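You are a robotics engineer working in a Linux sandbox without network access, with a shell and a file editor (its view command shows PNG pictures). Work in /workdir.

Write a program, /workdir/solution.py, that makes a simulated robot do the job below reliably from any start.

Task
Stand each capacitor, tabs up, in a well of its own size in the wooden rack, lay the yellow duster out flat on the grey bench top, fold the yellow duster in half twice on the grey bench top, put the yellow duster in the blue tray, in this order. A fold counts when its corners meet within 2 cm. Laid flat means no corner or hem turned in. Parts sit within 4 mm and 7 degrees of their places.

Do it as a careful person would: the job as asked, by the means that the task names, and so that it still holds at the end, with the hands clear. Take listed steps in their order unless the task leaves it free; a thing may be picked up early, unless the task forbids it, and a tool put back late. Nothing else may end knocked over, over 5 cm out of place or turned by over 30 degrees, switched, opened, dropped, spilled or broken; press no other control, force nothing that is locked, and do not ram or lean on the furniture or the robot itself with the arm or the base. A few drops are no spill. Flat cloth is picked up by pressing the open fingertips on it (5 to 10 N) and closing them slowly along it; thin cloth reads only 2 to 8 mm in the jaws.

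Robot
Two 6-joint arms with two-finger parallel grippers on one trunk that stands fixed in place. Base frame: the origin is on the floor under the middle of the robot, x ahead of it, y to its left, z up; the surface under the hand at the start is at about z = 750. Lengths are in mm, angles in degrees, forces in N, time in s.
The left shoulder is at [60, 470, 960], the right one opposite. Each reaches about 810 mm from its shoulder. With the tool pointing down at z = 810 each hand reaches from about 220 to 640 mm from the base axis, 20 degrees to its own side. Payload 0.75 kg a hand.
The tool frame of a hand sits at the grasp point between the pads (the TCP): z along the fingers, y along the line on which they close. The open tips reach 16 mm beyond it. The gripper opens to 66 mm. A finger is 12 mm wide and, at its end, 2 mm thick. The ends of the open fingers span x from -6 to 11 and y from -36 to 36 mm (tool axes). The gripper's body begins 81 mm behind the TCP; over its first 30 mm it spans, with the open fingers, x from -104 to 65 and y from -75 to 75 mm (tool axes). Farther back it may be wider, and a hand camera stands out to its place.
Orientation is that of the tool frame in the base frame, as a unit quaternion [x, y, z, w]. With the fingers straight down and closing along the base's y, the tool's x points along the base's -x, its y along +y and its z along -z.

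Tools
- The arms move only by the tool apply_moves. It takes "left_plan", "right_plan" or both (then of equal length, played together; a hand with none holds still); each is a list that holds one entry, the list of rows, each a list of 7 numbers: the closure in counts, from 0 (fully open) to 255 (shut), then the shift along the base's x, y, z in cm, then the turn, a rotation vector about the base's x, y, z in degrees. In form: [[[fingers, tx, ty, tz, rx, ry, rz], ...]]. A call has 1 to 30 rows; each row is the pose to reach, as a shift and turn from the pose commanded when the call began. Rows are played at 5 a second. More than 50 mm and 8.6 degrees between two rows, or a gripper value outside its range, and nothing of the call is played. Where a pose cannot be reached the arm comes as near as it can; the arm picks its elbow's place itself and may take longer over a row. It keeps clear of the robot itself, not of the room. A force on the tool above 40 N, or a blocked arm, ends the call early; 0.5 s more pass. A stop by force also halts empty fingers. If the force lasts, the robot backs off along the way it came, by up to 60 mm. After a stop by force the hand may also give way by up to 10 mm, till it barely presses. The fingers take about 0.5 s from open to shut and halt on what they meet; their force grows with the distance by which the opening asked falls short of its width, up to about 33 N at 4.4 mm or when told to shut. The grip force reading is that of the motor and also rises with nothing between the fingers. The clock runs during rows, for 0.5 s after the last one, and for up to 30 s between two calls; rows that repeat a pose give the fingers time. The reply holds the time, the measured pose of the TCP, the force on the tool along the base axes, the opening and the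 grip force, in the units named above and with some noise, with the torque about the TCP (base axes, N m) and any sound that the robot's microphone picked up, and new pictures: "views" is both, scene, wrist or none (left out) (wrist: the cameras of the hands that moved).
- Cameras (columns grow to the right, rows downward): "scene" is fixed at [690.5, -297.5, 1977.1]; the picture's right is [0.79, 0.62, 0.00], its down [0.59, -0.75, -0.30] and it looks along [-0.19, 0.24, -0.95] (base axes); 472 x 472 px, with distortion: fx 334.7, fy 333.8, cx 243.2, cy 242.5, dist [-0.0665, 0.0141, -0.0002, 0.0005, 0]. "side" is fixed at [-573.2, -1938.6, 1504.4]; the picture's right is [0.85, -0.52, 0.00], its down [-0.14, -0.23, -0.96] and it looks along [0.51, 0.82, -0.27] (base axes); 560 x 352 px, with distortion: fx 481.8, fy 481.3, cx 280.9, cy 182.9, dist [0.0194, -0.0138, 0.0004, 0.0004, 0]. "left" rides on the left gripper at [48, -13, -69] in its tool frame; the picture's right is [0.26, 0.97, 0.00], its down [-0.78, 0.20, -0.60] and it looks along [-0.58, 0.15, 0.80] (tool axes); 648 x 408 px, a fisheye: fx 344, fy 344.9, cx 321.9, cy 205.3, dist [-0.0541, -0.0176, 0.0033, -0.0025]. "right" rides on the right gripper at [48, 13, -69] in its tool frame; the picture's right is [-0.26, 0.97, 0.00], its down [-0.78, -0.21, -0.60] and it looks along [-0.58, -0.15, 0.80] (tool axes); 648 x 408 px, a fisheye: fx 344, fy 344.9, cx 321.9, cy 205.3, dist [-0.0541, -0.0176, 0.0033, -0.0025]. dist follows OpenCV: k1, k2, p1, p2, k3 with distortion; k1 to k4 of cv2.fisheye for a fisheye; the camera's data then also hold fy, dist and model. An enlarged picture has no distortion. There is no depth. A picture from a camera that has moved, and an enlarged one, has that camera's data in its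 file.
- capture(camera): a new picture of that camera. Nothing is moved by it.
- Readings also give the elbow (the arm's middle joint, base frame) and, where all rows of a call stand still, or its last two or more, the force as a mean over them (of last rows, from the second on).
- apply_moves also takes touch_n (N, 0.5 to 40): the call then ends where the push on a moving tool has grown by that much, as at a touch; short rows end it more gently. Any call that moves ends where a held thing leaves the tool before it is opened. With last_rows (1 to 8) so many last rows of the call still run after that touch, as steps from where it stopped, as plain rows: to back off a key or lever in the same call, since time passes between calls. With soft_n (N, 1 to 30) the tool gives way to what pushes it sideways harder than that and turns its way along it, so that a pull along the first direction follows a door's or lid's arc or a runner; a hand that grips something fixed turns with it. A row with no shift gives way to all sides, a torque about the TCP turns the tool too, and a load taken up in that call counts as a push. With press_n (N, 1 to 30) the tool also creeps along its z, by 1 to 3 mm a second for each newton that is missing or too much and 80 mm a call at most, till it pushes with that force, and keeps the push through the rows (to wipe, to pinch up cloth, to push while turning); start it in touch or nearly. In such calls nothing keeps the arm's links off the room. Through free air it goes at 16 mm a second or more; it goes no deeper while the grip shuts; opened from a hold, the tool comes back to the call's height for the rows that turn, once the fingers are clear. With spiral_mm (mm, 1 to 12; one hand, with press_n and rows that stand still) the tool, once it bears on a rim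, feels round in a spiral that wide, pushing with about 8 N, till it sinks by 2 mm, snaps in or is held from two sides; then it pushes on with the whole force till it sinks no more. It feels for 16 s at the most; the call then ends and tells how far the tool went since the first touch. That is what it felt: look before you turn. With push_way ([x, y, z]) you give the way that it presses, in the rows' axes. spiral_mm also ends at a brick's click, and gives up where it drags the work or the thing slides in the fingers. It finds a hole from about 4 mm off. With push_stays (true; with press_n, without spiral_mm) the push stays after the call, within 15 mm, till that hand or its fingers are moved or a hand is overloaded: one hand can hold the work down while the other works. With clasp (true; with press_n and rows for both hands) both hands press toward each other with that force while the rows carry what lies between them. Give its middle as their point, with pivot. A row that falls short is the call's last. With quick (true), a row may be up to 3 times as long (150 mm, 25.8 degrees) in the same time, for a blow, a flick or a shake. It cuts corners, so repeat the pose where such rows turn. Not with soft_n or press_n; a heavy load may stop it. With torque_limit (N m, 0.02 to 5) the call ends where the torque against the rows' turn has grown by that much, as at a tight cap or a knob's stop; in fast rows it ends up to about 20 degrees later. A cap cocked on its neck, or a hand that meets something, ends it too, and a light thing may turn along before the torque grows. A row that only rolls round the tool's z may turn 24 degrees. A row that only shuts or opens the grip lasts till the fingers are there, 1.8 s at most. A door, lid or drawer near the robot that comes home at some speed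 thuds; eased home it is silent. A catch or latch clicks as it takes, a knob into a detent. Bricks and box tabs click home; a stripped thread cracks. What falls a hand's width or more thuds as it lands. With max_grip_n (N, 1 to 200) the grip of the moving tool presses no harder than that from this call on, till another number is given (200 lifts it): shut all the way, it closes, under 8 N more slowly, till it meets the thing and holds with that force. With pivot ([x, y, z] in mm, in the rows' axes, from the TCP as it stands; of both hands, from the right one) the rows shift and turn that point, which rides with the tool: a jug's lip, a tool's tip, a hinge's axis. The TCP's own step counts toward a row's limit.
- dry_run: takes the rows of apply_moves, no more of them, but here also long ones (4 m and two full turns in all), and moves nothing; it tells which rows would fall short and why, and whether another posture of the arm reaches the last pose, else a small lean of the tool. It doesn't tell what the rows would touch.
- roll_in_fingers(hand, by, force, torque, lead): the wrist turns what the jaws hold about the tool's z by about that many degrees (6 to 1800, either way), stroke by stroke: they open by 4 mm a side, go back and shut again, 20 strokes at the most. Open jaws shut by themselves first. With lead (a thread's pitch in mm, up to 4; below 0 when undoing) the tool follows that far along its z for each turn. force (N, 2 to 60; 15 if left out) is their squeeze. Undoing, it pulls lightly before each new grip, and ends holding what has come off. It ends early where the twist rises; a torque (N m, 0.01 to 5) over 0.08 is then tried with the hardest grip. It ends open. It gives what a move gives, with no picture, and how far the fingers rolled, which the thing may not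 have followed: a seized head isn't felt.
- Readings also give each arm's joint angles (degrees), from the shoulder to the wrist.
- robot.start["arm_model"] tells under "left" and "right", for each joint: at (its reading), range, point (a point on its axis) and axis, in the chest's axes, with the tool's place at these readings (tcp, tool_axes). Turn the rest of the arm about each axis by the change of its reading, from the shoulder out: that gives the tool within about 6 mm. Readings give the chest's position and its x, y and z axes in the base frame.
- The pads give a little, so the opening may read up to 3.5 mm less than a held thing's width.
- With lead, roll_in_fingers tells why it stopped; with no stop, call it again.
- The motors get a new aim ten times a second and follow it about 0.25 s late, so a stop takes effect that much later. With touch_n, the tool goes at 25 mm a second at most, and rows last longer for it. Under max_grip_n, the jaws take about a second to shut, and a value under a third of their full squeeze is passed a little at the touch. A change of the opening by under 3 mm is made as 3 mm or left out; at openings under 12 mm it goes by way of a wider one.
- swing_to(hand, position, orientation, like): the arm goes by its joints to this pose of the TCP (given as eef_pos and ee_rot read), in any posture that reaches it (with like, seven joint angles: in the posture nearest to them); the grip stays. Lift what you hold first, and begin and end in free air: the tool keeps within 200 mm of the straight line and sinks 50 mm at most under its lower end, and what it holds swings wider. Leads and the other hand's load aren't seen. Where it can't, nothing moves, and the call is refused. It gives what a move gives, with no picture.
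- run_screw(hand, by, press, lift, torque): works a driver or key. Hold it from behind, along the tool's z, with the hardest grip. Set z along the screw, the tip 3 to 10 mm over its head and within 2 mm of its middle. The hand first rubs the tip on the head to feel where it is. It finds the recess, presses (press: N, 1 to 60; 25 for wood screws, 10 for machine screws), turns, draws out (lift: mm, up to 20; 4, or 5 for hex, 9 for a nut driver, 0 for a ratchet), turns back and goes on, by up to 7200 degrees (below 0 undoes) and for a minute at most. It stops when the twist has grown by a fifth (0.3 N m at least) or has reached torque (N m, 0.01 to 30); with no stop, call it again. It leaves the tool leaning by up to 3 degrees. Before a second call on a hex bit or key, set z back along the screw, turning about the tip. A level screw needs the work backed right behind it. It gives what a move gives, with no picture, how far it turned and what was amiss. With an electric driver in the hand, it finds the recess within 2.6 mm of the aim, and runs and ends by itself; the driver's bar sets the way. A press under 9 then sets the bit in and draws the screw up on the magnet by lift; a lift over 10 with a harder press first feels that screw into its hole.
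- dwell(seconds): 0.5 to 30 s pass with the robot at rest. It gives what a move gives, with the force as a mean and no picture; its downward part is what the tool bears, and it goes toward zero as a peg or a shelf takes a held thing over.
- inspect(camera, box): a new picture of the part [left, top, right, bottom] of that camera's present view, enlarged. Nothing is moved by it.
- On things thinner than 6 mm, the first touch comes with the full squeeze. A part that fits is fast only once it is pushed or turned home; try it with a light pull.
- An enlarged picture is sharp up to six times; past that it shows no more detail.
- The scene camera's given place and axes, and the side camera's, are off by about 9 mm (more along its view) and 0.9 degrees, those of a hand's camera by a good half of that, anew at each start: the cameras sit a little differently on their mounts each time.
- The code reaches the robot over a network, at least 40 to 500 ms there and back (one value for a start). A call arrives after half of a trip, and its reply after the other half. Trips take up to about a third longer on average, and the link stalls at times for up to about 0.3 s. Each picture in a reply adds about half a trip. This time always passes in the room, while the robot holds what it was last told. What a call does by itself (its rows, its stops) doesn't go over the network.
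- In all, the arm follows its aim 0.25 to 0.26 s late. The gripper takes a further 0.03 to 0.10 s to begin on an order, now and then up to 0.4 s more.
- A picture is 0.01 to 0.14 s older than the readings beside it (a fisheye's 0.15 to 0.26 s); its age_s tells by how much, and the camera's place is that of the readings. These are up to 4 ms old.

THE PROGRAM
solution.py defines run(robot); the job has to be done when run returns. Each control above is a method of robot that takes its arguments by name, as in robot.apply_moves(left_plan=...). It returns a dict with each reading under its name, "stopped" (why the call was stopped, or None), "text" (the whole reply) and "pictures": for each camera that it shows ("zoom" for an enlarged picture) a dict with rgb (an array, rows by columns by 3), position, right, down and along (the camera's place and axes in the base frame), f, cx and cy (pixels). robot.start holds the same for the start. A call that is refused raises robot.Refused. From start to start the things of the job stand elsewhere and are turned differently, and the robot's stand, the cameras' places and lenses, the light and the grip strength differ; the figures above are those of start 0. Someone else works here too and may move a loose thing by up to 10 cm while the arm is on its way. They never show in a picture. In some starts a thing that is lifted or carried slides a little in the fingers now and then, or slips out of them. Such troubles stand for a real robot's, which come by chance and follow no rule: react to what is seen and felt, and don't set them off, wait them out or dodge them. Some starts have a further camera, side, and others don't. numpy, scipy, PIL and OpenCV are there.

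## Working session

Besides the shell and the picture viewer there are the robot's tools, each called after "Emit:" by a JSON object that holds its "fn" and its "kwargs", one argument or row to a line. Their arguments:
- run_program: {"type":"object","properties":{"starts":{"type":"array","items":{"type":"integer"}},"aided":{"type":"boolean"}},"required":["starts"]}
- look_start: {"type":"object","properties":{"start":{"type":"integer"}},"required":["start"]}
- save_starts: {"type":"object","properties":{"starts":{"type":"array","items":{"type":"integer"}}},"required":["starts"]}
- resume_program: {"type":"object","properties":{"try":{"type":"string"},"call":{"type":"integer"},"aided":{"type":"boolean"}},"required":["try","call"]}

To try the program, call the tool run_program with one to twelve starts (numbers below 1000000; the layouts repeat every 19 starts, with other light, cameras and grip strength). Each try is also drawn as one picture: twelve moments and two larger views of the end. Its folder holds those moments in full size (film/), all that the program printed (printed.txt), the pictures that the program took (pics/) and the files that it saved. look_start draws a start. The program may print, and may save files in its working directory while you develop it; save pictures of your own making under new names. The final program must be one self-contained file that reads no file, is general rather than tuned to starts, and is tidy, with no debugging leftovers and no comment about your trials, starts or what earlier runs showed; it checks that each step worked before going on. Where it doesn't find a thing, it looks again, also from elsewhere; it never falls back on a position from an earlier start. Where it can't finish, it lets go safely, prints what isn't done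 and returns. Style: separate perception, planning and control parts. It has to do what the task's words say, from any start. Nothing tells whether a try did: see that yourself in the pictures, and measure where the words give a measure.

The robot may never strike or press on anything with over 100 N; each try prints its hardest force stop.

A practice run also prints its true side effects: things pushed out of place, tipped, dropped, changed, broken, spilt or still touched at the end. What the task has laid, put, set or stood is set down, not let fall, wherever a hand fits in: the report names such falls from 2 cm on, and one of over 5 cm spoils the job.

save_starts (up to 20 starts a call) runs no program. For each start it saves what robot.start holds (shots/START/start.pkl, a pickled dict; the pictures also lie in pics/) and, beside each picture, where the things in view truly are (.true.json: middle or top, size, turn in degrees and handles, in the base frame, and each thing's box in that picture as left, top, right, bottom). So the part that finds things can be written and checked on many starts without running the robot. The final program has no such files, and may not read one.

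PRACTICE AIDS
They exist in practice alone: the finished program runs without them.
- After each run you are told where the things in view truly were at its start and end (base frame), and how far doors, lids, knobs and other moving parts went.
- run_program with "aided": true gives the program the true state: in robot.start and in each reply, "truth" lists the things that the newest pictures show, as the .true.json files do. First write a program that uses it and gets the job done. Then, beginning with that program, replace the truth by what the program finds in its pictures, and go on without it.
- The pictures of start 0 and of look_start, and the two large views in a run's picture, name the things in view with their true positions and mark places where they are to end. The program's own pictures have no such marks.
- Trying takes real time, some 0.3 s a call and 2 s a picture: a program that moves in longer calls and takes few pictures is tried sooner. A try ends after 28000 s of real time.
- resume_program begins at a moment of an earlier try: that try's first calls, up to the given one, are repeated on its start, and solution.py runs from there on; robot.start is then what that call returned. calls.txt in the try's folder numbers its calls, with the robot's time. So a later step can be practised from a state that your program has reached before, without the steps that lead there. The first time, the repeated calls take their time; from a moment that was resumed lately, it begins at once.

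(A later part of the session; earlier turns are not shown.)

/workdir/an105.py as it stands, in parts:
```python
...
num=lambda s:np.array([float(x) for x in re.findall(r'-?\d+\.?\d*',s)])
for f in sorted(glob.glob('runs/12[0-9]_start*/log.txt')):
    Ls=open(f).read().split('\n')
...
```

Emit:
{"fn": "run_program", "kwargs": {
  "starts": [25,22,23,27,30,35,53,55,38,26,28,32],
  "aided": true
}}

```text
start 25: the program ran to its end; ended at 1100 s after 606 calls; force stops 0; side effects: duster is still touched; picture: runs/123_start25/film.png
truly, at the start (base frame, mm): wooden capacitor rack middle [562.0, 388.0, 764.0], turned -101.0 degrees; blue capacitor middle [438.0, 437.0, 782.0], turned -95.0 degrees; blue capacitor middle [460.0, 569.0, 782.0], turned -116.0 degrees; white capacitor middle [363.0, 331.0, 785.0], turned -93.0 degrees; white capacitor middle [312.0, 474.0, 785.0], turned -76.0 degrees; silver capacitor middle [298.0, 559.0, 789.0], turned -96.0 degrees; silver capacitor middle [374.0, 389.0, 789.0], turned -106.0 degrees; black capacitor middle [385.0, 476.0, 793.0], turned -88.0 degrees; black capacitor middle [350.0, 267.0, 793.0], turned -90.0 degrees; yellow duster middle [431.0, 66.0, 768.0], its own corners [[517.0, 90.0, 751.0], [569.0, 37.0, 763.0], [298.0, 75.0, 752.0], [399.0, 164.0, 751.0]], 26% lying open; grey bench top top [600.0, 115.0, 750.0], turned 90.0 degrees; duster tray top [450.0, -250.0, 754.0], turned -90.0 degrees; blue tray middle [450.0, -250.0, 765.0], turned -90.0 degrees
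truly, at the end (base frame, mm): wooden capacitor rack middle [562.0, 388.0, 764.0], turned -101.0 degrees; blue capacitor middle [615.0, 467.0, 790.0], turned -95.0 degrees; blue capacitor middle [558.0, 478.0, 790.0], turned -77.0 degrees; white capacitor middle [605.0, 414.0, 793.0], turned -93.0 degrees; white capacitor middle [548.0, 425.0, 793.0], turned -75.0 degrees; silver capacitor middle [537.0, 369.0, 797.0], turned -76.0 degrees; silver capacitor middle [593.0, 358.0, 797.0], turned -106.0 degrees; black capacitor middle [580.0, 297.0, 801.0], turned -98.0 degrees; black capacitor middle [525.0, 307.0, 801.0], turned -80.0 degrees; yellow duster middle [394.0, -2.0, 1158.0], its own corners [[339.0, -54.0, 1008.0], [412.0, 21.0, 937.0], [467.0, -10.0, 1183.0], [402.0, 18.0, 1375.0]], 13% lying open; grey bench top top [600.0, 115.0, 750.0], turned 90.0 degrees; duster tray top [450.0, -250.0, 754.0], turned -90.0 degrees

start 22: the program ran to its end; ended at 910 s after 437 calls; force stops 0; side effects: none; picture: runs/123_start22/film.png
truly, at the start (base frame, mm): wooden capacitor rack middle [545.0, 391.0, 764.0], turned -105.0 degrees; blue capacitor middle [333.0, 370.0, 782.0], turned -112.0 degrees; blue capacitor middle [497.0, 558.0, 782.0], turned -97.0 degrees; white capacitor middle [447.0, 213.0, 785.0], turned -65.0 degrees; white capacitor middle [314.0, 447.0, 785.0], turned -87.0 degrees; silver capacitor middle [320.0, 590.0, 789.0], turned -72.0 degrees; silver capacitor middle [399.0, 386.0, 789.0], turned -68.0 degrees; black capacitor middle [390.0, 472.0, 793.0], turned -88.0 degrees; black capacitor middle [294.0, 286.0, 793.0], turned -71.0 degrees; yellow duster middle [431.0, 66.0, 768.0], its own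 corners [[517.0, 90.0, 751.0], [569.0, 37.0, 763.0], [298.0, 75.0, 752.0], [399.0, 164.0, 751.0]], 26% lying open; grey bench top top [600.0, 115.0, 750.0], turned 90.0 degrees; duster tray top [450.0, -250.0, 754.0], turned -90.0 degrees; blue tray middle [450.0, -250.0, 765.0], turned -90.0 degrees
truly, at the end (base frame, mm): wooden capacitor rack middle [545.0, 391.0, 764.0], turned -105.0 degrees; blue capacitor middle [548.0, 482.0, 790.0], turned -103.0 degrees; blue capacitor middle [604.0, 467.0, 790.0], turned -97.0 degrees; white capacitor middle [590.0, 414.0, 793.0], turned -56.0 degrees; white capacitor middle [534.0, 430.0, 793.0], turned -87.0 degrees; silver capacitor middle [517.0, 374.0, 797.0], turned -30.0 degrees; silver capacitor middle [573.0, 359.0, 797.0], turned -68.0 degrees; black capacitor middle [558.0, 299.0, 801.0], turned -98.0 degrees; black capacitor middle [501.0, 314.0, 801.0], turned -61.0 degrees; yellow duster middle [442.0, -248.0, 758.0], its own corners [[341.0, -190.0, 755.0], [344.0, -187.0, 762.0], [345.0, -178.0, 759.0], [349.0, -180.0, 757.0]], 27% lying open; grey bench top top [600.0, 115.0, 750.0], turned 90.0 degrees; duster tray top [450.0, -250.0, 754.0], turned -90.0 degrees; blue tray middle [450.0, -250.0, 765.0], turned -90.0 degrees; wire brush middle [380.0, -750.0, 770.0], turned 160.0 degrees; steel motor plate middle [120.0, -750.0, 753.0], turned 90.0 degrees

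start 23: the program ran to its end; ended at 1102 s after 545 calls; force stops 0; side effects: duster is still touched; picture: runs/123_start23/film.png
truly, at the start (base frame, mm): wooden capacitor rack middle [592.0, 443.0, 764.0], turned -109.0 degrees; blue capacitor middle [464.0, 357.0, 782.0], turned -85.0 degrees; blue capacitor middle [425.0, 556.0, 782.0], turned -105.0 degrees; white capacitor middle [538.0, 246.0, 785.0], turned -58.0 degrees; white capacitor middle [292.0, 479.0, 785.0], turned -106.0 degrees; silver capacitor middle [343.0, 559.0, 789.0], turned -96.0 degrees; silver capacitor middle [393.0, 395.0, 789.0], turned -127.0 degrees; black capacitor middle [408.0, 467.0, 793.0], turned -75.0 degrees; black capacitor middle [298.0, 262.0, 793.0], turned -104.0 degrees; yellow duster middle [431.0, 66.0, 768.0], its own corners [[517.0, 90.0, 751.0], [569.0, 37.0, 763.0], [298.0, 75.0, 752.0], [399.0, 164.0, 751.0]], 26% lying open; grey bench top top [600.0, 115.0, 750.0], turned 90.0 degrees; duster tray top [450.0, -250.0, 754.0], turned -90.0 degrees; blue tray middle [450.0, -250.0, 765.0], turned -90.0 degrees
truly, at the end (base frame, mm): wooden capacitor rack middle [592.0, 443.0, 764.0], turned -109.0 degrees; blue capacitor middle [656.0, 514.0, 790.0], turned -75.0 degrees; blue capacitor middle [601.0, 533.0, 790.0], turned -105.0 degrees; white capacitor middle [638.0, 463.0, 793.0], turned -48.0 degrees; white capacitor middle [583.0, 483.0, 793.0], turned -116.0 degrees; silver capacitor middle [563.0, 428.0, 797.0], turned -46.0 degrees; silver capacitor middle [618.0, 409.0, 797.0], turned -137.0 degrees; black capacitor middle [598.0, 350.0, 801.0], turned -85.0 degrees; black capacitor middle [543.0, 369.0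, 801.0], turned -94.0 degrees; yellow duster middle [310.0, -4.0, 765.0], its own corners [[290.0, -172.0, 815.0], [418.0, -76.0, 751.0], [254.0, 241.0, 756.0], [463.0, 43.0, 751.0]], 52% lying open; grey bench top top [600.0, 115.0, 750.0], turned 90.0 degrees; duster tray top [450.0, -250.0, 754.0], turned -90.0 degrees; blue tray middle [450.0, -250.0, 765.0], turned -90.0 degrees

start 27: the program ran to its end; ended at 801 s after 420 calls; force stops 0; side effects: none; picture: runs/123_start27/film.png
truly, at the start (base frame, mm): wooden capacitor rack middle [565.0, 333.0, 764.0], turned -87.0 degrees; blue capacitor middle [370.0, 325.0, 782.0], turned -102.0 degrees; blue capacitor middle [276.0, 503.0, 782.0], turned -90.0 degrees; white capacitor middle [415.0, 191.0, 785.0], turned -70.0 degrees; white capacitor middle [398.0, 487.0, 785.0], turned -71.0 degrees; silver capacitor middle [404.0, 584.0, 789.0], turned -82.0 degrees; silver capacitor middle [282.0, 274.0, 789.0], turned -54.0 degrees; black capacitor middle [466.0, 519.0, 793.0], turned -85.0 degrees; black capacitor middle [349.0, 210.0, 793.0], turned -56.0 degrees; yellow duster middle [381.0, 66.0, 768.0], its own corners [[467.0, 90.0, 751.0], [519.0, 37.0, 763.0], [248.0, 75.0, 752.0], [349.0, 164.0, 751.0]], 26% lying open; grey bench top top [550.0, 115.0, 750.0], turned 90.0 degrees; duster tray top [400.0, -250.0, 754.0], turned -90.0 degrees; blue tray middle [400.0, -250.0, 765.0], turned -90.0 degrees
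truly, at the end (base frame, mm): wooden capacitor rack middle [565.0, 333.0, 764.0], turned -87.0 degrees; blue capacitor middle [597.0, 423.0, 790.0], turned -92.0 degrees; blue capacitor middle [539.0, 420.0, 790.0], turned -90.0 degrees; white capacitor middle [600.0, 369.0, 793.0], turned -60.0 degrees; white capacitor middle [542.0, 366.0, 793.0], turned -81.0 degrees; silver capacitor middle [544.0, 308.0, 797.0], turned -122.0 degrees; silver capacitor middle [604.0, 312.0, 797.0], turned -35.0 degrees; black capacitor middle [605.0, 249.0, 801.0], turned -95.0 degrees; black capacitor middle [548.0, 246.0, 801.0], turned -53.0 degrees; yellow duster middle [392.0, -251.0, 758.0], its own corners [[299.0, -182.0, 758.0], [299.0, -181.0, 756.0], [295.0, -186.0, 755.0], [299.0, -184.0, 760.0]], 26% lying open; grey bench top top [550.0, 115.0, 750.0], turned 90.0 degrees; duster tray top [400.0, -250.0, 754.0], turned -90.0 degrees; blue tray middle [400.0, -250.0, 765.0], turned -90.0 degrees; wire brush middle [330.0, -750.0, 770.0], turned 160.0 degrees

start 30: the program ran to its end; ended at 1101 s after 581 calls; force stops 0; side effects: duster is still touched; picture: runs/123_start30/film.png
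truly, at the start (base frame, mm): wooden capacitor rack middle [512.0, 438.0, 764.0], turned -109.0 degrees; blue capacitor middle [361.0, 271.0, 782.0], turned -94.0 degrees; blue capacitor middle [267.0, 436.0, 782.0], turned -102.0 degrees; white capacitor middle [403.0, 197.0, 785.0], turned -95.0 degrees; white capacitor middle [352.0, 365.0, 785.0], turned -89.0 degrees; silver capacitor middle [278.0, 544.0, 789.0], turned -77.0 degrees; silver capacitor middle [298.0, 347.0, 789.0], turned -95.0 degrees; black capacitor middle [371.0, 455.0, 793.0], turned -102.0 degrees; black capacitor middle [315.0, 209.0, 793.0], turned -92.0 degrees; yellow duster middle [381.0, 66.0, 768.0], its own corners [[467.0, 90.0, 751.0], [519.0, 37.0, 763.0], [248.0, 75.0, 752.0], [349.0, 164.0, 751.0]], 26% lying open; grey bench top top [550.0, 115.0, 750.0], turned 90.0 degrees; duster tray top [400.0, -250.0, 754.0], turned -90.0 degrees; blue tray middle [400.0, -250.0, 765.0], turned -90.0 degrees; leaflet middle [763.0, 325.0, 883.0], turned -89.0 degrees
truly, at the end (base frame, mm): wooden capacitor rack middle [513.0, 438.0, 764.0], turned -109.0 degrees; blue capacitor middle [576.0, 509.0, 790.0], turned -84.0 degrees; blue capacitor middle [521.0, 529.0, 790.0], turned -102.0 degrees; white capacitor middle [503.0, 478.0, 793.0], turned -85.0 degrees; white capacitor middle [557.0, 458.0, 793.0], turned -79.0 degrees; silver capacitor middle [484.0, 423.0, 797.0], turned -88.0 degrees; silver capacitor middle [538.0, 404.0, 797.0], turned -95.0 degrees; black capacitor middle [519.0, 345.0, 801.0], turned -115.0 degrees; black capacitor middle [464.0, 364.0, 801.0], turned -83.0 degrees; yellow duster middle [326.0, -29.0, 769.0], its own corners [[273.0, -52.0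, 750.0], [301.0, -77.0, 751.0], [290.0, -63.0, 751.0], [289.0, -46.0, 751.0]], 15% lying open; grey bench top top [550.0, 115.0, 750.0], turned 90.0 degrees; duster tray top [400.0, -250.0, 754.0], turned -90.0 degrees; blue tray middle [400.0, -250.0, 765.0], turned -90.0 degrees

start 35: the program ran to its end; ended at 1101 s after 638 calls; force stops 0; side effects: duster is still touched; picture: runs/123_start35/film.png
truly, at the start (base frame, mm): wooden capacitor rack middle [515.0, 363.0, 764.0], turned -81.0 degrees; blue capacitor middle [275.0, 370.0, 782.0], turned -64.0 degrees; blue capacitor middle [292.0, 529.0, 782.0], turned -69.0 degrees; white capacitor middle [370.0, 330.0, 785.0], turned -91.0 degrees; white capacitor middle [283.0, 451.0, 785.0], turned -115.0 degrees; silver capacitor middle [406.0, 594.0, 789.0], turned -74.0 degrees; silver capacitor middle [395.0, 415.0, 789.0], turned -105.0 degrees; black capacitor middle [366.0, 488.0, 793.0], turned -109.0 degrees; black capacitor middle [300.0, 235.0, 793.0], turned -125.0 degrees; yellow duster middle [381.0, 66.0, 768.0], its own corners [[467.0, 90.0, 751.0], [519.0, 37.0, 763.0], [248.0, 75.0, 752.0], [349.0, 164.0, 751.0]], 26% lying open; grey bench top top [550.0, 115.0, 750.0], turned 90.0 degrees; duster tray top [400.0, -250.0, 754.0], turned -90.0 degrees; blue tray middle [400.0, -250.0, 765.0], turned -90.0 degrees
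truly, at the end (base frame, mm): wooden capacitor rack middle [515.0, 363.0, 764.0], turned -81.0 degrees; blue capacitor middle [537.0, 456.0, 790.0], turned -53.0 degrees; blue capacitor middle [480.0, 446.0, 790.0], turned -79.0 degrees; white capacitor middle [545.0, 403.0, 793.0], turned -80.0 degrees; white capacitor middle [489.0, 392.0, 793.0], turned -115.0 degrees; silver capacitor middle [498.0, 336.0, 797.0], turned 17.0 degrees; silver capacitor middle [555.0, 345.0, 797.0], turned -116.0 degrees; black capacitor middle [565.0, 283.0, 801.0], turned -120.0 degrees; black capacitor middle [507.0, 274.0, 801.0], turned -116.0 degrees; yellow duster middle [397.0, 7.0, 1202.0], its own corners [[388.0, -13.0, 1216.0], [359.0, -35.0, 1326.0], [397.0, 9.0, 1031.0], [415.0, 41.0, 990.0]], 14% lying open; grey bench top top [550.0, 115.0, 750.0], turned 90.0 degrees; duster tray top [400.0, -250.0, 754.0], turned -90.0 degrees

start 53: the program ran to its end; ended at 1065 s after 512 calls; force stops 0; side effects: none; picture: runs/123_start53/film.png
truly, at the start (base frame, mm): wooden capacitor rack middle [529.0, 408.0, 764.0], turned -92.0 degrees; blue capacitor middle [318.0, 341.0, 782.0], turned -113.0 degrees; blue capacitor middle [538.0, 603.0, 782.0], turned -85.0 degrees; white capacitor middle [414.0, 258.0, 785.0], turned -59.0 degrees; white capacitor middle [310.0, 454.0, 785.0], turned -103.0 degrees; silver capacitor middle [391.0, 600.0, 789.0], turned -82.0 degrees; silver capacitor middle [387.0, 397.0, 789.0], turned -82.0 degrees; black capacitor middle [381.0, 467.0, 793.0], turned -100.0 degrees; black capacitor middle [354.0, 288.0, 793.0], turned -90.0 degrees; yellow duster middle [431.0, 66.0, 768.0], its own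 corners [[517.0, 90.0, 751.0], [569.0, 37.0, 763.0], [298.0, 75.0, 752.0], [399.0, 164.0, 751.0]], 26% lying open; grey bench top top [600.0, 115.0, 750.0], turned 90.0 degrees; duster tray top [450.0, -250.0, 754.0], turned -90.0 degrees; blue tray middle [450.0, -250.0, 765.0], turned -90.0 degrees; leaflet middle [731.0, 383.0, 883.0], turned -86.0 degrees
truly, at the end (base frame, mm): wooden capacitor rack middle [530.0, 408.0, 764.0], turned -92.0 degrees; blue capacitor middle [512.0, 496.0, 790.0], turned -103.0 degrees; blue capacitor middle [570.0, 494.0, 790.0], turned -74.0 degrees; white capacitor middle [569.0, 441.0, 793.0], turned -39.0 degrees; white capacitor middle [510.0, 442.0, 793.0], turned -104.0 degrees; silver capacitor middle [508.0, 385.0, 797.0], turned 8.0 degrees; silver capacitor middle [566.0, 382.0, 797.0], turned -73.0 degrees; black capacitor middle [564.0, 320.0, 801.0], turned -110.0 degrees; black capacitor middle [505.0, 323.0, 801.0], turned -81.0 degrees; yellow duster middle [447.0, -247.0, 758.0], its own corners [[354.0, -175.0, 757.0], [354.0, -175.0, 755.0], [348.0, -188.0, 755.0], [351.0, -182.0, 758.0]], 27% lying open; grey bench top top [600.0, 115.0, 750.0], turned 90.0 degrees; duster tray top [450.0, -250.0, 754.0], turned -90.0 degrees; blue tray middle [450.0, -250.0, 765.0], turned -90.0 degrees; wire brush middle [380.0, -750.0, 770.0], turned 160.0 degrees; steel motor plate middle [120.0, -750.0, 753.0], turned 90.0 degrees

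start 55: the program ran to its end; ended at 1101 s after 633 calls; force stops 0; side effects: duster is still touched; picture: runs/123_start55/film.png
truly, at the start (base frame, mm): wooden capacitor rack middle [556.0, 330.0, 764.0], turned -70.0 degrees; blue capacitor middle [293.0, 407.0, 782.0], turned -58.0 degrees; blue capacitor middle [470.0, 566.0, 782.0], turned -95.0 degrees; white capacitor middle [385.0, 200.0, 785.0], turned -102.0 degrees; white capacitor middle [395.0, 424.0, 785.0], turned -127.0 degrees; silver capacitor middle [303.0, 542.0, 789.0], turned -97.0 degrees; silver capacitor middle [414.0, 344.0, 789.0], turned -85.0 degrees; black capacitor middle [414.0, 518.0, 793.0], turned -60.0 degrees; black capacitor middle [321.0, 260.0, 793.0], turned -62.0 degrees; yellow duster middle [381.0, 66.0, 768.0], its own corners [[467.0, 90.0, 751.0], [519.0, 37.0, 763.0], [248.0, 75.0, 752.0], [349.0, 164.0, 751.0]], 26% lying open; grey bench top top [550.0, 115.0, 750.0], turned 90.0 degrees; duster tray top [400.0, -250.0, 754.0], turned -90.0 degrees; blue tray middle [400.0, -250.0, 765.0], turned -90.0 degrees; leaflet middle [778.0, 401.0, 883.0], turned -90.0 degrees
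truly, at the end (base frame, mm): wooden capacitor rack middle [554.0, 330.0, 764.0], turned -70.0 degrees; blue capacitor middle [504.0, 405.0, 790.0], turned -38.0 degrees; blue capacitor middle [559.0, 425.0, 790.0], turned -55.0 degrees; white capacitor middle [523.0, 355.0, 793.0], turned -91.0 degrees; white capacitor middle [577.0, 374.0, 793.0], turned -116.0 degrees; silver capacitor middle [543.0, 300.0, 797.0], turned -127.0 degrees; silver capacitor middle [597.0, 320.0, 797.0], turned -84.0 degrees; black capacitor middle [618.0, 261.0, 801.0], turned -80.0 degrees; black capacitor middle [564.0, 242.0, 801.0], turned -52.0 degrees; yellow duster middle [392.0, -4.0, 1182.0], its own corners [[446.0, 4.0, 1009.0], [427.0, -80.0, 1062.0], [282.0, -15.0, 1173.0], [415.0, -16.0, 1384.0]], 12% lying open; grey bench top top [550.0, 115.0, 750.0], turned 90.0 degrees; duster tray top [400.0, -250.0, 754.0], turned -90.0 degrees

start 38: the program ran to its end; ended at 798 s after 382 calls; force stops 0; side effects: none; picture: runs/123_start38/film.png
truly, at the start (base frame, mm): wooden capacitor rack middle [533.0, 343.0, 764.0], turned -85.0 degrees; blue capacitor middle [297.0, 382.0, 782.0], turned -116.0 degrees; blue capacitor middle [471.0, 536.0, 782.0], turned -70.0 degrees; white capacitor middle [423.0, 314.0, 785.0], turned -107.0 degrees; white capacitor middle [318.0, 495.0, 785.0], turned -59.0 degrees; silver capacitor middle [326.0, 596.0, 789.0], turned -101.0 degrees; silver capacitor middle [404.0, 402.0, 789.0], turned -102.0 degrees; black capacitor middle [403.0, 473.0, 793.0], turned -70.0 degrees; black capacitor middle [327.0, 294.0, 793.0], turned -62.0 degrees; yellow duster middle [431.0, 66.0, 768.0], its own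 corners [[517.0, 90.0, 751.0], [569.0, 37.0, 763.0], [298.0, 75.0, 752.0], [399.0, 164.0, 751.0]], 26% lying open; grey bench top top [600.0, 115.0, 750.0], turned 90.0 degrees; duster tray top [450.0, -250.0, 754.0], turned -90.0 degrees; blue tray middle [450.0, -250.0, 765.0], turned -90.0 degrees
truly, at the end (base frame, mm): wooden capacitor rack middle [533.0, 343.0, 764.0], turned -85.0 degrees; blue capacitor middle [504.0, 429.0, 790.0], turned -106.0 degrees; blue capacitor middle [562.0, 433.0, 790.0], turned -75.0 degrees; white capacitor middle [567.0, 380.0, 793.0], turned -98.0 degrees; white capacitor middle [509.0, 375.0, 793.0], turned -54.0 degrees; silver capacitor middle [514.0, 318.0, 797.0], turned -11.0 degrees; silver capacitor middle [572.0, 322.0, 797.0], turned -102.0 degrees; black capacitor middle [577.0, 260.0, 801.0], turned -86.0 degrees; black capacitor middle [519.0, 255.0, 801.0], turned -52.0 degrees; yellow duster middle [443.0, -245.0, 758.0], its own corners [[350.0, -178.0, 759.0], [347.0, -178.0, 757.0], [343.0, -182.0, 755.0], [349.0, -179.0, 760.0]], 27% lying open; grey bench top top [600.0, 115.0, 750.0], turned 90.0 degrees; duster tray top [450.0, -250.0, 754.0], turned -90.0 degrees; blue tray middle [450.0, -250.0, 765.0], turned -90.0 degrees; wire brush middle [380.0, -750.0, 770.0], turned 160.0 degrees; steel motor plate middle [120.0, -750.0, 753.0], turned 90.0 degrees

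start 26: the program ran to its end; ended at 1104 s after 437 calls; force stops 0; side effects: none; picture: runs/123_start26/film.png
truly, at the start (base frame, mm): wooden capacitor rack middle [582.0, 376.0, 764.0], turned -111.0 degrees; blue capacitor middle [305.0, 401.0, 782.0], turned -99.0 degrees; blue capacitor middle [294.0, 497.0, 782.0], turned -117.0 degrees; white capacitor middle [402.0, 238.0, 785.0], turned -58.0 degrees; white capacitor middle [445.0, 419.0, 785.0], turned -103.0 degrees; silver capacitor middle [353.0, 526.0, 789.0], turned -109.0 degrees; silver capacitor middle [323.0, 346.0, 789.0], turned -93.0 degrees; black capacitor middle [516.0, 554.0, 793.0], turned -112.0 degrees; black capacitor middle [335.0, 221.0, 793.0], turned -116.0 degrees; yellow duster middle [431.0, 66.0, 768.0], its own corners [[517.0, 90.0, 751.0], [569.0, 37.0, 763.0], [298.0, 75.0, 752.0], [399.0, 164.0, 751.0]], 26% lying open; grey bench top top [600.0, 115.0, 750.0], turned 90.0 degrees; duster tray top [450.0, -250.0, 754.0], turned -90.0 degrees; blue tray middle [450.0, -250.0, 765.0], turned -90.0 degrees
truly, at the end (base frame, mm): wooden capacitor rack middle [582.0, 376.0, 764.0], turned -111.0 degrees; blue capacitor middle [648.0, 444.0, 790.0], turned -99.0 degrees; blue capacitor middle [594.0, 466.0, 790.0], turned -126.0 degrees; white capacitor middle [573.0, 416.0, 793.0], turned -39.0 degrees; white capacitor middle [628.0, 394.0, 793.0], turned -104.0 degrees; silver capacitor middle [554.0, 362.0, 797.0], turned -130.0 degrees; silver capacitor middle [608.0, 341.0, 797.0], turned -103.0 degrees; black capacitor middle [584.0, 284.0, 801.0], turned -132.0 degrees; black capacitor middle [325.0, 418.0, 793.0], turned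 -109.0 degrees; yellow duster middle [430.0, 66.0, 767.0], its own corners [[518.0, 90.0, 751.0], [569.0, 38.0, 762.0], [298.0, 75.0, 752.0], [399.0, 164.0, 751.0]], 26% lying open; grey bench top top [600.0, 115.0, 750.0], turned 90.0 degrees; duster tray top [450.0, -250.0, 754.0], turned -90.0 degrees; leaflet middle [808.0, 301.0, 883.0], turned -90.0 degrees; blue tray middle [450.0, -250.0, 765.0], turned -90.0 degrees; wire brush middle [380.0, -750.0, 770.0], turned 160.0 degrees; steel motor plate middle [120.0, -750.0, 753.0], turned 90.0 degrees

start 28: the program ran to its end; ended at 1101 s after 582 calls; force stops 0; side effects: duster is still touched; picture: runs/123_start28/film.png
truly, at the start (base frame, mm): wooden capacitor rack middle [607.0, 343.0, 764.0], turned -65.0 degrees; blue capacitor middle [380.0, 505.0, 782.0], turned -91.0 degrees; blue capacitor middle [510.0, 602.0, 782.0], turned -123.0 degrees; white capacitor middle [409.0, 277.0, 785.0], turned -59.0 degrees; white capacitor middle [295.0, 475.0, 785.0], turned -70.0 degrees; silver capacitor middle [388.0, 450.0, 789.0], turned -78.0 degrees; silver capacitor middle [344.0, 348.0, 789.0], turned -87.0 degrees; black capacitor middle [474.0, 540.0, 793.0], turned -70.0 degrees; black capacitor middle [325.0, 280.0, 793.0], turned -55.0 degrees; yellow duster middle [431.0, 66.0, 768.0], its own corners [[517.0, 90.0, 751.0], [569.0, 37.0, 763.0], [298.0, 75.0, 752.0], [399.0, 164.0, 751.0]], 26% lying open; grey bench top top [600.0, 115.0, 750.0], turned 90.0 degrees; duster tray top [450.0, -250.0, 754.0], turned -90.0 degrees; blue tray middle [450.0, -250.0, 765.0], turned -90.0 degrees
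truly, at the end (base frame, mm): wooden capacitor rack middle [608.0, 343.0, 764.0], turned -65.0 degrees; blue capacitor middle [603.0, 438.0, 790.0], turned -81.0 degrees; blue capacitor middle [550.0, 413.0, 790.0], turned 17.0 degrees; white capacitor middle [626.0, 389.0, 793.0], turned -49.0 degrees; white capacitor middle [574.0, 365.0, 793.0], turned -91.0 degrees; silver capacitor middle [651.0, 337.0, 797.0], turned -88.0 degrees; silver capacitor middle [598.0, 312.0, 797.0], turned -87.0 degrees; black capacitor middle [677.0, 281.0, 801.0], turned -69.0 degrees; black capacitor middle [624.0, 256.0, 801.0], turned -45.0 degrees; yellow duster middle [390.0, 56.0, 1161.0], its own corners [[349.0, 42.0, 939.0], [451.0, 56.0, 1000.0], [416.0, 7.0, 1344.0], [355.0, 2.0, 1181.0]], 10% lying open; grey bench top top [600.0, 115.0, 750.0], turned 90.0 degrees; duster tray top [450.0, -250.0, 754.0], turned -90.0 degrees; blue tray middle [450.0, -250.0, 765.0], turned -90.0 degrees

start 32: the program ran to its end; ended at 746 s after 444 calls; force stops 0; side effects: none; picture: runs/123_start32/film.png
truly, at the start (base frame, mm): wooden capacitor rack middle [621.0, 366.0, 764.0], turned -72.0 degrees; blue capacitor middle [427.0, 353.0, 782.0], turned -123.0 degrees; blue capacitor middle [353.0, 551.0, 782.0], turned -109.0 degrees; white capacitor middle [352.0, 221.0, 785.0], turned -55.0 degrees; white capacitor middle [349.0, 462.0, 785.0], turned -62.0 degrees; silver capacitor middle [417.0, 456.0, 789.0], turned -81.0 degrees; silver capacitor middle [478.0, 445.0, 789.0], turned -80.0 degrees; black capacitor middle [476.0, 505.0, 793.0], turned -93.0 degrees; black capacitor middle [310.0, 282.0, 793.0], turned -96.0 degrees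; yellow duster middle [431.0, 66.0, 768.0], its own corners [[517.0, 90.0, 751.0], [569.0, 37.0, 763.0], [298.0, 75.0, 752.0], [399.0, 164.0, 751.0]], 26% lying open; grey bench top top [600.0, 115.0, 750.0], turned 90.0 degrees; duster tray top [450.0, -250.0, 754.0], turned -90.0 degrees; blue tray middle [450.0, -250.0, 765.0], turned -90.0 degrees
truly, at the end (base frame, mm): wooden capacitor rack middle [621.0, 366.0, 764.0], turned -72.0 degrees; blue capacitor middle [629.0, 460.0, 790.0], turned -113.0 degrees; blue capacitor middle [573.0, 443.0, 790.0], turned -110.0 degrees; white capacitor middle [589.0, 392.0, 793.0], turned -25.0 degrees; white capacitor middle [645.0, 409.0, 793.0], turned -52.0 degrees; silver capacitor middle [607.0, 337.0, 797.0], turned -90.0 degrees; silver capacitor middle [662.0, 354.0, 797.0], turned -161.0 degrees; black capacitor middle [681.0, 295.0, 801.0], turned -52.0 degrees; black capacitor middle [626.0, 277.0, 801.0], turned -75.0 degrees; yellow duster middle [442.0, -244.0, 758.0], its own corners [[343.0, -181.0, 755.0], [345.0, -179.0, 761.0], [348.0, -176.0, 759.0], [347.0, -176.0, 757.0]], 27% lying open; grey bench top top [600.0, 115.0, 750.0], turned 90.0 degrees; duster tray top [450.0, -250.0, 754.0], turned -90.0 degrees; blue tray middle [450.0, -250.0, 765.0], turned -90.0 degrees; wire brush middle [380.0, -750.0, 770.0], turned 160.0 degrees; steel motor plate middle [120.0, -750.0, 753.0], turned 90.0 degrees
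```

```bash
cd /workdir; sed -i "s#runs/12\[0-9\]_start#runs/123_start#" an105.py; python3 an105.py | cut -c1-200; for f in runs/123_start*/log.txt; do echo "== $f $(grep 'STATE racked' $f | cut -c14-40)"; grep -E "^Lay|^Tak|QUARTERED|lies_halved|lies_flat.*True|DONE|grip_ridge|# fold_rightward" $f | cut -c1-130; done
```

```text
123_start22 370 op2.8 L plan -3 drift -0 slid +5 in +8 z n 19 f 17 dx +5 dy +4 | op3.0 R plan -0 drift +0 slid +4 in +8 z n 19 f 17 dx +9 dy+10
123_start25 463 op2.2 L plan -2 drift +1 slid +3 in +8 z n 24 f 18 dx-10 dy +4 | op2.8 R plan +0 drift -1 slid +3 in +8 z n 19 f 25 dx +9 dy +0
123_start27 353 op2.3 L plan -1 drift +1 slid +3 in +4 z n 20 f 18 dx +4 dy +2 | op2.3 R plan +0 drift +0 slid +5 in +6 z n 21 f 27 dx +3 dy +2
123_start28 414 op3.0 L plan -3 drift +1 slid +3 in +5 z n 17 f 16 dx +0 dy -4 | op2.8 R plan -1 drift +0 slid +2 in +7 z n 23 f 27 dx +8 dy +1
123_start30 528 op2.3 L plan -1 drift -0 slid +2 in +6 z n 22 f 23 dx +3 dy -3 | op2.3 R plan -1 drift +0 slid +3 in +7 z n 19 f 18 dx +5 dy +0
123_start32 372 op2.6 L plan -2 drift +0 slid +2 in +7 z n 18 f 16 dx +6 dy +5 | op2.2 R plan -0 drift -0 slid +1 in +8 z n 15 f 20 dx +5 dy +7
123_start35 318 op2.4 L plan +4 drift -1 slid +3 in +8 z n 18 f 22 dx +4 dy -3 | op2.9 R plan +2 drift +0 slid +1 in +7 z n 19 f 21 dx+10 dy -1
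123_start35 577 op2.2 L plan +3 drift -1 slid +2 in +6 z n 21 f 20 dx +6 dy +3 | op2.9 R plan +0 drift +0 slid +2 in +9 z n 21 f 19 dx +2 dy +5
123_start38 315 op2.3 L plan -2 drift +1 slid +3 in +8 z n 20 f 18 dx +2 dy -1 | op2.7 R plan -2 drift +0 slid +1 in +5 z n 18 f 21 dx +6 dy +2
123_start53 445 op2.3 L plan -1 drift +1 slid +1 in +3 z n 21 f 17 dx +7 dy +4 | op2.9 R plan -2 drift -0 slid +6 in +8 z n 18 f 19 dx+13 dy +3
123_start55 356 op2.6 L plan +1 drift +2 slid +3 in +7 z n 18 f 27 dx+11 dy -6 | op2.1 R plan -0 drift +0 slid +2 in +6 z n 17 f 17 dx+19 dy -2
== runs/123_start22/log.txt call 199 t 359.3 real 578
  lies_flat call 367 t 758.2 True
  lies_flat call 370 t 761.2 True
  lies_halved call 388 t 809.2 True
  grip_ridge call 406 t 852.2 L[473, 45, 767] 3.0 R[304, 41, 768] 4.5
   # fold_rightward x [277, 275, 281, 284] y [176, 199, 183, 178] z [773, 787, 769, 769] spread 29 2.8 4.2 top 
   # fold_rightward x [294, 296, 300, 306] y [70, 79, 86, 84] z [752, 759, 754, 752] spread 18 2.8 4.5 top 
   # QUARTERED x [294, 296, 301, 306] y [70, 79, 87, 84] z [752, 759, 754, 752] spread 18 29.8 30.5 top 
DONE
== runs/123_start23/log.txt call 193 t 329.6 real 558
Taking the duster up anew: the fingers miss it.
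Taking the duster up anew: the duster does not open out.
Taking the duster up anew: the duster does not open out.
Taking the duster up anew: the duster does not open out.
== runs/123_start25/log.txt call 209 t 306.0 real 559
Taking the duster up anew: the fingers miss it.
  lies_flat call 460 t 806.6 True
  lies_flat call 463 t 808.3 True
  lies_halved call 481 t 847.3 False
Laying the duster out anew: its outline is not as it should be.
Taking the duster up anew: the duster does not open out.
== runs/123_start26/log.txt 
== runs/123_start27/log.txt call 195 t 318.4 real 561
  lies_flat call 350 t 660.2 True
  lies_flat call 353 t 662.4 True
  lies_halved call 371 t 701.3 True
  grip_ridge call 389 t 745.9 L[459, 37, 765] 3.8 R[304, 28, 766] 5.2
   # fold_rightward x [282, 285, 284, 284] y [186, 173, 158, 188] z [767, 766, 771, 779] spread 31 3.5 4.3 top 
   # fold_rightward x [297, 298, 292, 295] y [75, 73, 60, 72] z [754, 752, 751, 755] spread 16 3.8 4.6 top 
   # QUARTERED x [297, 298, 292, 296] y [75, 73, 60, 72] z [754, 752, 751, 755] spread 16 29.6 30.4 top 
DONE
== runs/123_start28/log.txt call 208 t 346.5 real 642
  lies_flat call 411 t 761.1 True
  lies_flat call 414 t 763.2 True
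  lies_halved call 432 t 804.3 True
  grip_ridge call 450 t 839.5 L[465, 43, 803] 29.8 R[300, 33, 808] 30.2
  lies_halved call 465 t 864.8 True
  grip_ridge call 483 t 899.2 L[457, 38, 805] 29.5 R[287, 30, 810] 29.8
  lies_halved call 498 t 925.4 True
  grip_ridge call 516 t 964.3 L[453, 43, 805] 30.0 R[283, 29, 813] 29.8
Laying the duster out anew: the fingers miss its lower layer.
== runs/123_start30/log.txt call 206 t 325.0 real 600
Taking the duster up anew: the fingers miss it.
Taking the duster up anew: the duster does not open out.
  lies_flat call 525 t 982.6 True
  lies_flat call 528 t 984.8 True
  lies_halved call 546 t 1026.3 True
  grip_ridge call 564 t 1059.4 L[469, 38, 764] 0.0 R[305, 37, 765] 4.1
Laying the duster out anew: the duster is not in the fingers.
== runs/123_start32/log.txt call 232 t 355.8 real 659
  lies_flat call 369 t 623.0 True
  lies_flat call 372 t 624.7 True
  lies_halved call 393 t 667.2 True
  grip_ridge call 411 t 697.9 L[472, 41, 764] 3.3 R[305, 39, 766] 3.3
   # fold_rightward x [285, 282, 292, 290] y [167, 195, 185, 173] z [767, 781, 765, 765] spread 31 3.3 3.3 top 
   # fold_rightward x [297, 296, 304, 303] y [63, 68, 75, 72] z [751, 757, 754, 753] spread 14 3.3 3.3 top 
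   # QUARTERED x [297, 297, 304, 303] y [63, 68, 76, 72] z [751, 758, 754, 753] spread 15 30.3 30.3 top 
DONE
== runs/123_start35/log.txt call 182 t 262.2 real 491
  lies_flat call 315 t 523.0 True
  lies_flat call 318 t 524.5 True
  lies_halved call 339 t 570.6 True
  grip_ridge call 357 t 600.8 L[469, 57, 806] 29.5 R[294, 52, 803] 30.5
  lies_halved call 372 t 624.0 False
Laying the duster out anew: its outline is not as it should be.
  lies_flat call 568 t 981.3 True
Laying the duster out anew: its outline is not as it should be.
  lies_flat call 574 t 984.4 True
  lies_flat call 577 t 986.0 True
  lies_halved call 595 t 1024.6 True
  grip_ridge call 613 t 1054.9 L[474, 45, 766] 4.3 R[306, 44, 766] 3.4
   # fold_rightward x [277, 304, 311, 282] y [177, 219, 208, 177] z [769, 780, 771, 765] spread 51 4.1 2.6 top 
   # fold_rightward x [292, 316, 325, 300] y [73, 75, 79, 79] z [751, 765, 759, 753] spread 34 4.1 2.6 top 
   # QUARTERED x [292, 317, 326, 300] y [73, 75, 79, 79] z [751, 766, 760, 753] spread 36 30.0 29.5 top 
Laying the duster out anew: its outline is not as it should be.
== runs/123_start38/log.txt call 198 t 370.0 real 647
Taking the duster up anew: the fingers miss it.
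  lies_flat call 312 t 645.2 True
  lies_flat call 315 t 648.2 True
  lies_halved call 333 t 694.7 True
  grip_ridge call 351 t 738.8 L[467, 40, 764] 3.1 R[300, 37, 765] 3.9
   # fold_rightward x [286, 285, 280, 282] y [197, 188, 176, 193] z [771, 767, 768, 783] spread 23 2.7 3.5 top 
   # fold_rightward x [301, 298, 290, 296] y [76, 77, 68, 73] z [755, 753, 751, 755] spread 14 2.7 3.5 top 
   # QUARTERED x [301, 298, 290, 297] y [77, 77, 68, 74] z [755, 753, 751, 756] spread 15 30.0 29.6 top 
DONE
== runs/123_start53/log.txt call 202 t 364.9 real 587
Taking the duster up anew: the fingers miss it.
  lies_flat call 442 t 914.8 True
  lies_flat call 445 t 917.6 True
  lies_halved call 463 t 961.8 True
  grip_ridge call 481 t 1007.7 L[473, 35, 766] 3.1 R[304, 29, 768] 3.6
   # fold_rightward x [294, 291, 281, 290] y [180, 159, 163, 180] z [759, 761, 766, 775] spread 25 3.1 3.1 top 
   # fold_rightward x [305, 304, 294, 298] y [79, 78, 63, 72] z [753, 751, 751, 753] spread 20 3.1 2.7 top 
   # QUARTERED x [305, 304, 294, 298] y [79, 79, 64, 72] z [752, 751, 751, 753] spread 19 30.1 29.7 top 
DONE
== runs/123_start55/log.txt call 201 t 291.1 real 557
  lies_flat call 353 t 587.5 True
  lies_flat call 356 t 589.0 True
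  lies_halved call 374 t 628.0 True
  grip_ridge call 392 t 666.9 L[470, 39, 766] 6.2 R[299, 33, 765] 4.2
   # fold_rightward x [291, 274, 275, 310] y [188, 167, 193, 183] z [784, 771, 769, 772] spread 39 6.0 3.9 top 
   # fold_rightward x [303, 286, 286, 321] y [64, 64, 72, 69] z [754, 753, 754, 754] spread 35 4.2 3.9 top 
   # QUARTERED x [303, 286, 285, 321] y [64, 64, 73, 70] z [755, 753, 754, 754] spread 36 30.2 29.9 top 
Laying the duster out anew: it has come unfolded.
Taking the duster up anew: the left arm does not reach [  299.   113.  1172.].
Taking the duster up anew: the fingers miss it.
```

```bash
cd /workdir; grep -v "^STATE" runs/123_start26/log.txt | cut -c1-200 | tail -70
```

```text
  next_shift call 216 t 416.4 None
  follow_furniture call 228 t 476.0 ([449, -248], [790, 142])
  list_capacitors call 232 t 476.0 [('black', 540, 307, None), ('blue', 605, 472, None), ('white', 584, 421, None), ('silver', 635, 395, None), ('white', 722, 256, None), ('silver', 650, 313, None)]
  scout call 232 t 476.0 
  follow_furniture call 242 t 510.6 ([449, -248], [790, 142])
  list_capacitors call 246 t 510.6 [('blue', 606, 472, None), ('black', 540, 307, None), ('white', 584, 419, None), ('silver', 629, 397, None), ('silver', 472, 132, None), ('black', 656, 325, None)]
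  scout call 246 t 510.6 
  next_transfer call 246 t 510.6 None
  stuck_capacitors call 246 t 510.6 ['black', 'silver']
  next_shift call 246 t 510.6 silver
  shift_capacitor TROUBLE the fingers missed the silver capacitor call 255 t 574.6
Looking again: the fingers missed the silver capacitor.
  follow_furniture call 265 t 595.5 ([449, -248], [790, 142])
  list_capacitors call 269 t 595.5 [('blue', 606, 472, None), ('black', 540, 307, None), ('white', 584, 419, None), ('blue', 654, 452, None), ('silver', 649, 316, None), ('white', 724, 252, None)]
  scout call 269 t 595.5 
  follow_furniture call 281 t 633.4 ([449, -248], [790, 142])
  list_capacitors call 285 t 633.4 [('black', 540, 307, None), ('blue', 606, 472, None), ('white', 584, 421, None), ('white', 452, 646, None)]
  scout call 285 t 633.4 
  next_transfer call 285 t 633.4 None
  stuck_capacitors call 285 t 633.4 ['white']
  next_shift call 285 t 633.4 None
  next_transfer call 285 t 633.4 None
  follow_furniture call 295 t 687.9 ([449, -248], [790, 142])
  list_capacitors call 299 t 687.9 [('blue', 606, 472, None), ('black', 540, 307, None), ('white', 584, 419, None), ('silver', 651, 319, None)]
  scout call 299 t 687.9 
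  follow_furniture call 311 t 723.5 ([449, -248], [790, 142])
  list_capacitors call 315 t 723.5 [('black', 540, 307, None), ('silver', 578, 415, None), ('blue', 602, 473, None), ('blue', 656, 451, None), ('white', 724, 256, None), ('silver', 649, 318, None), ('
  scout call 315 t 723.5 
  next_transfer call 315 t 723.5 None
  stuck_capacitors call 315 t 723.5 ['silver', 'white', 'white']
  next_shift call 315 t 723.5 None
  next_transfer call 315 t 723.5 None
  next_shift call 315 t 723.5 black
  shift_capacitor call 327 t 788.1 
  next_shift call 327 t 788.1 silver
  follow_furniture call 337 t 809.4 ([449, -248], [790, 142])
  list_capacitors call 341 t 809.4 [('black', 326, 418, None), ('blue', 606, 472, None), ('white', 585, 421, None), ('silver', 657, 328, None)]
  scout call 341 t 809.4 
  follow_furniture call 351 t 842.2 ([449, -248], [790, 142])
  list_capacitors call 355 t 842.2 [('black', 327, 418, None), ('blue', 606, 472, None), ('white', 584, 419, None), ('white', 724, 252, None)]
  scout call 355 t 842.2 
  next_transfer call 355 t 842.2 None
  stuck_capacitors call 355 t 842.2 ['white']
  next_shift call 355 t 842.2 None
  next_transfer call 355 t 842.2 None
  follow_furniture call 367 t 899.6 ([449, -248], [790, 142])
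  list_capacitors call 371 t 899.6 [('black', 326, 418, None), ('blue', 605, 472, None), ('white', 584, 421, None), ('white', 451, 646, None)]
  scout call 371 t 899.6 
  follow_furniture call 381 t 933.2 ([449, -248], [790, 142])
  list_capacitors call 385 t 933.2 [('black', 327, 418, None), ('blue', 606, 472, None), ('white', 584, 419, None), ('silver', 629, 397, None)]
  scout call 385 t 933.2 
  next_transfer call 385 t 933.2 None
  stuck_capacitors call 385 t 933.2 []
  next_shift call 385 t 933.2 None
  next_transfer call 385 t 933.2 None
  follow_furniture call 395 t 987.5 ([449, -248], [790, 142])
  list_capacitors call 399 t 987.5 [('black', 327, 418, None), ('blue', 605, 472, None), ('white', 584, 419, None), ('blue', 656, 452, None), ('white', 724, 252, None)]
  scout call 399 t 987.5 
  follow_furniture call 409 t 1018.3 ([449, -248], [790, 142])
  list_capacitors call 413 t 1018.3 [('black', 326, 418, None), ('blue', 606, 472, None), ('black', 594, 286, None), ('white', 584, 421, None), ('white', 445, 646, None)]
  scout call 413 t 1018.3 
  next_transfer call 413 t 1018.3 None
  stuck_capacitors call 413 t 1018.3 ['white']
  next_shift call 413 t 1018.3 None
  next_transfer call 413 t 1018.3 None
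  follow_furniture call 423 t 1072.6 ([449, -248], [790, 142])
  list_capacitors call 427 t 1072.6 [('black', 326, 418, None), ('blue', 606, 472, None), ('white', 584, 419, None), ('white', 716, 184, None)]
  scout call 427 t 1072.6 
GAVE UP time
   # END x [519, 570, 299, 401] y [90, 38, 77, 165] z [751, 762, 752, 751] spread 274 66.0 66.0 top 
```

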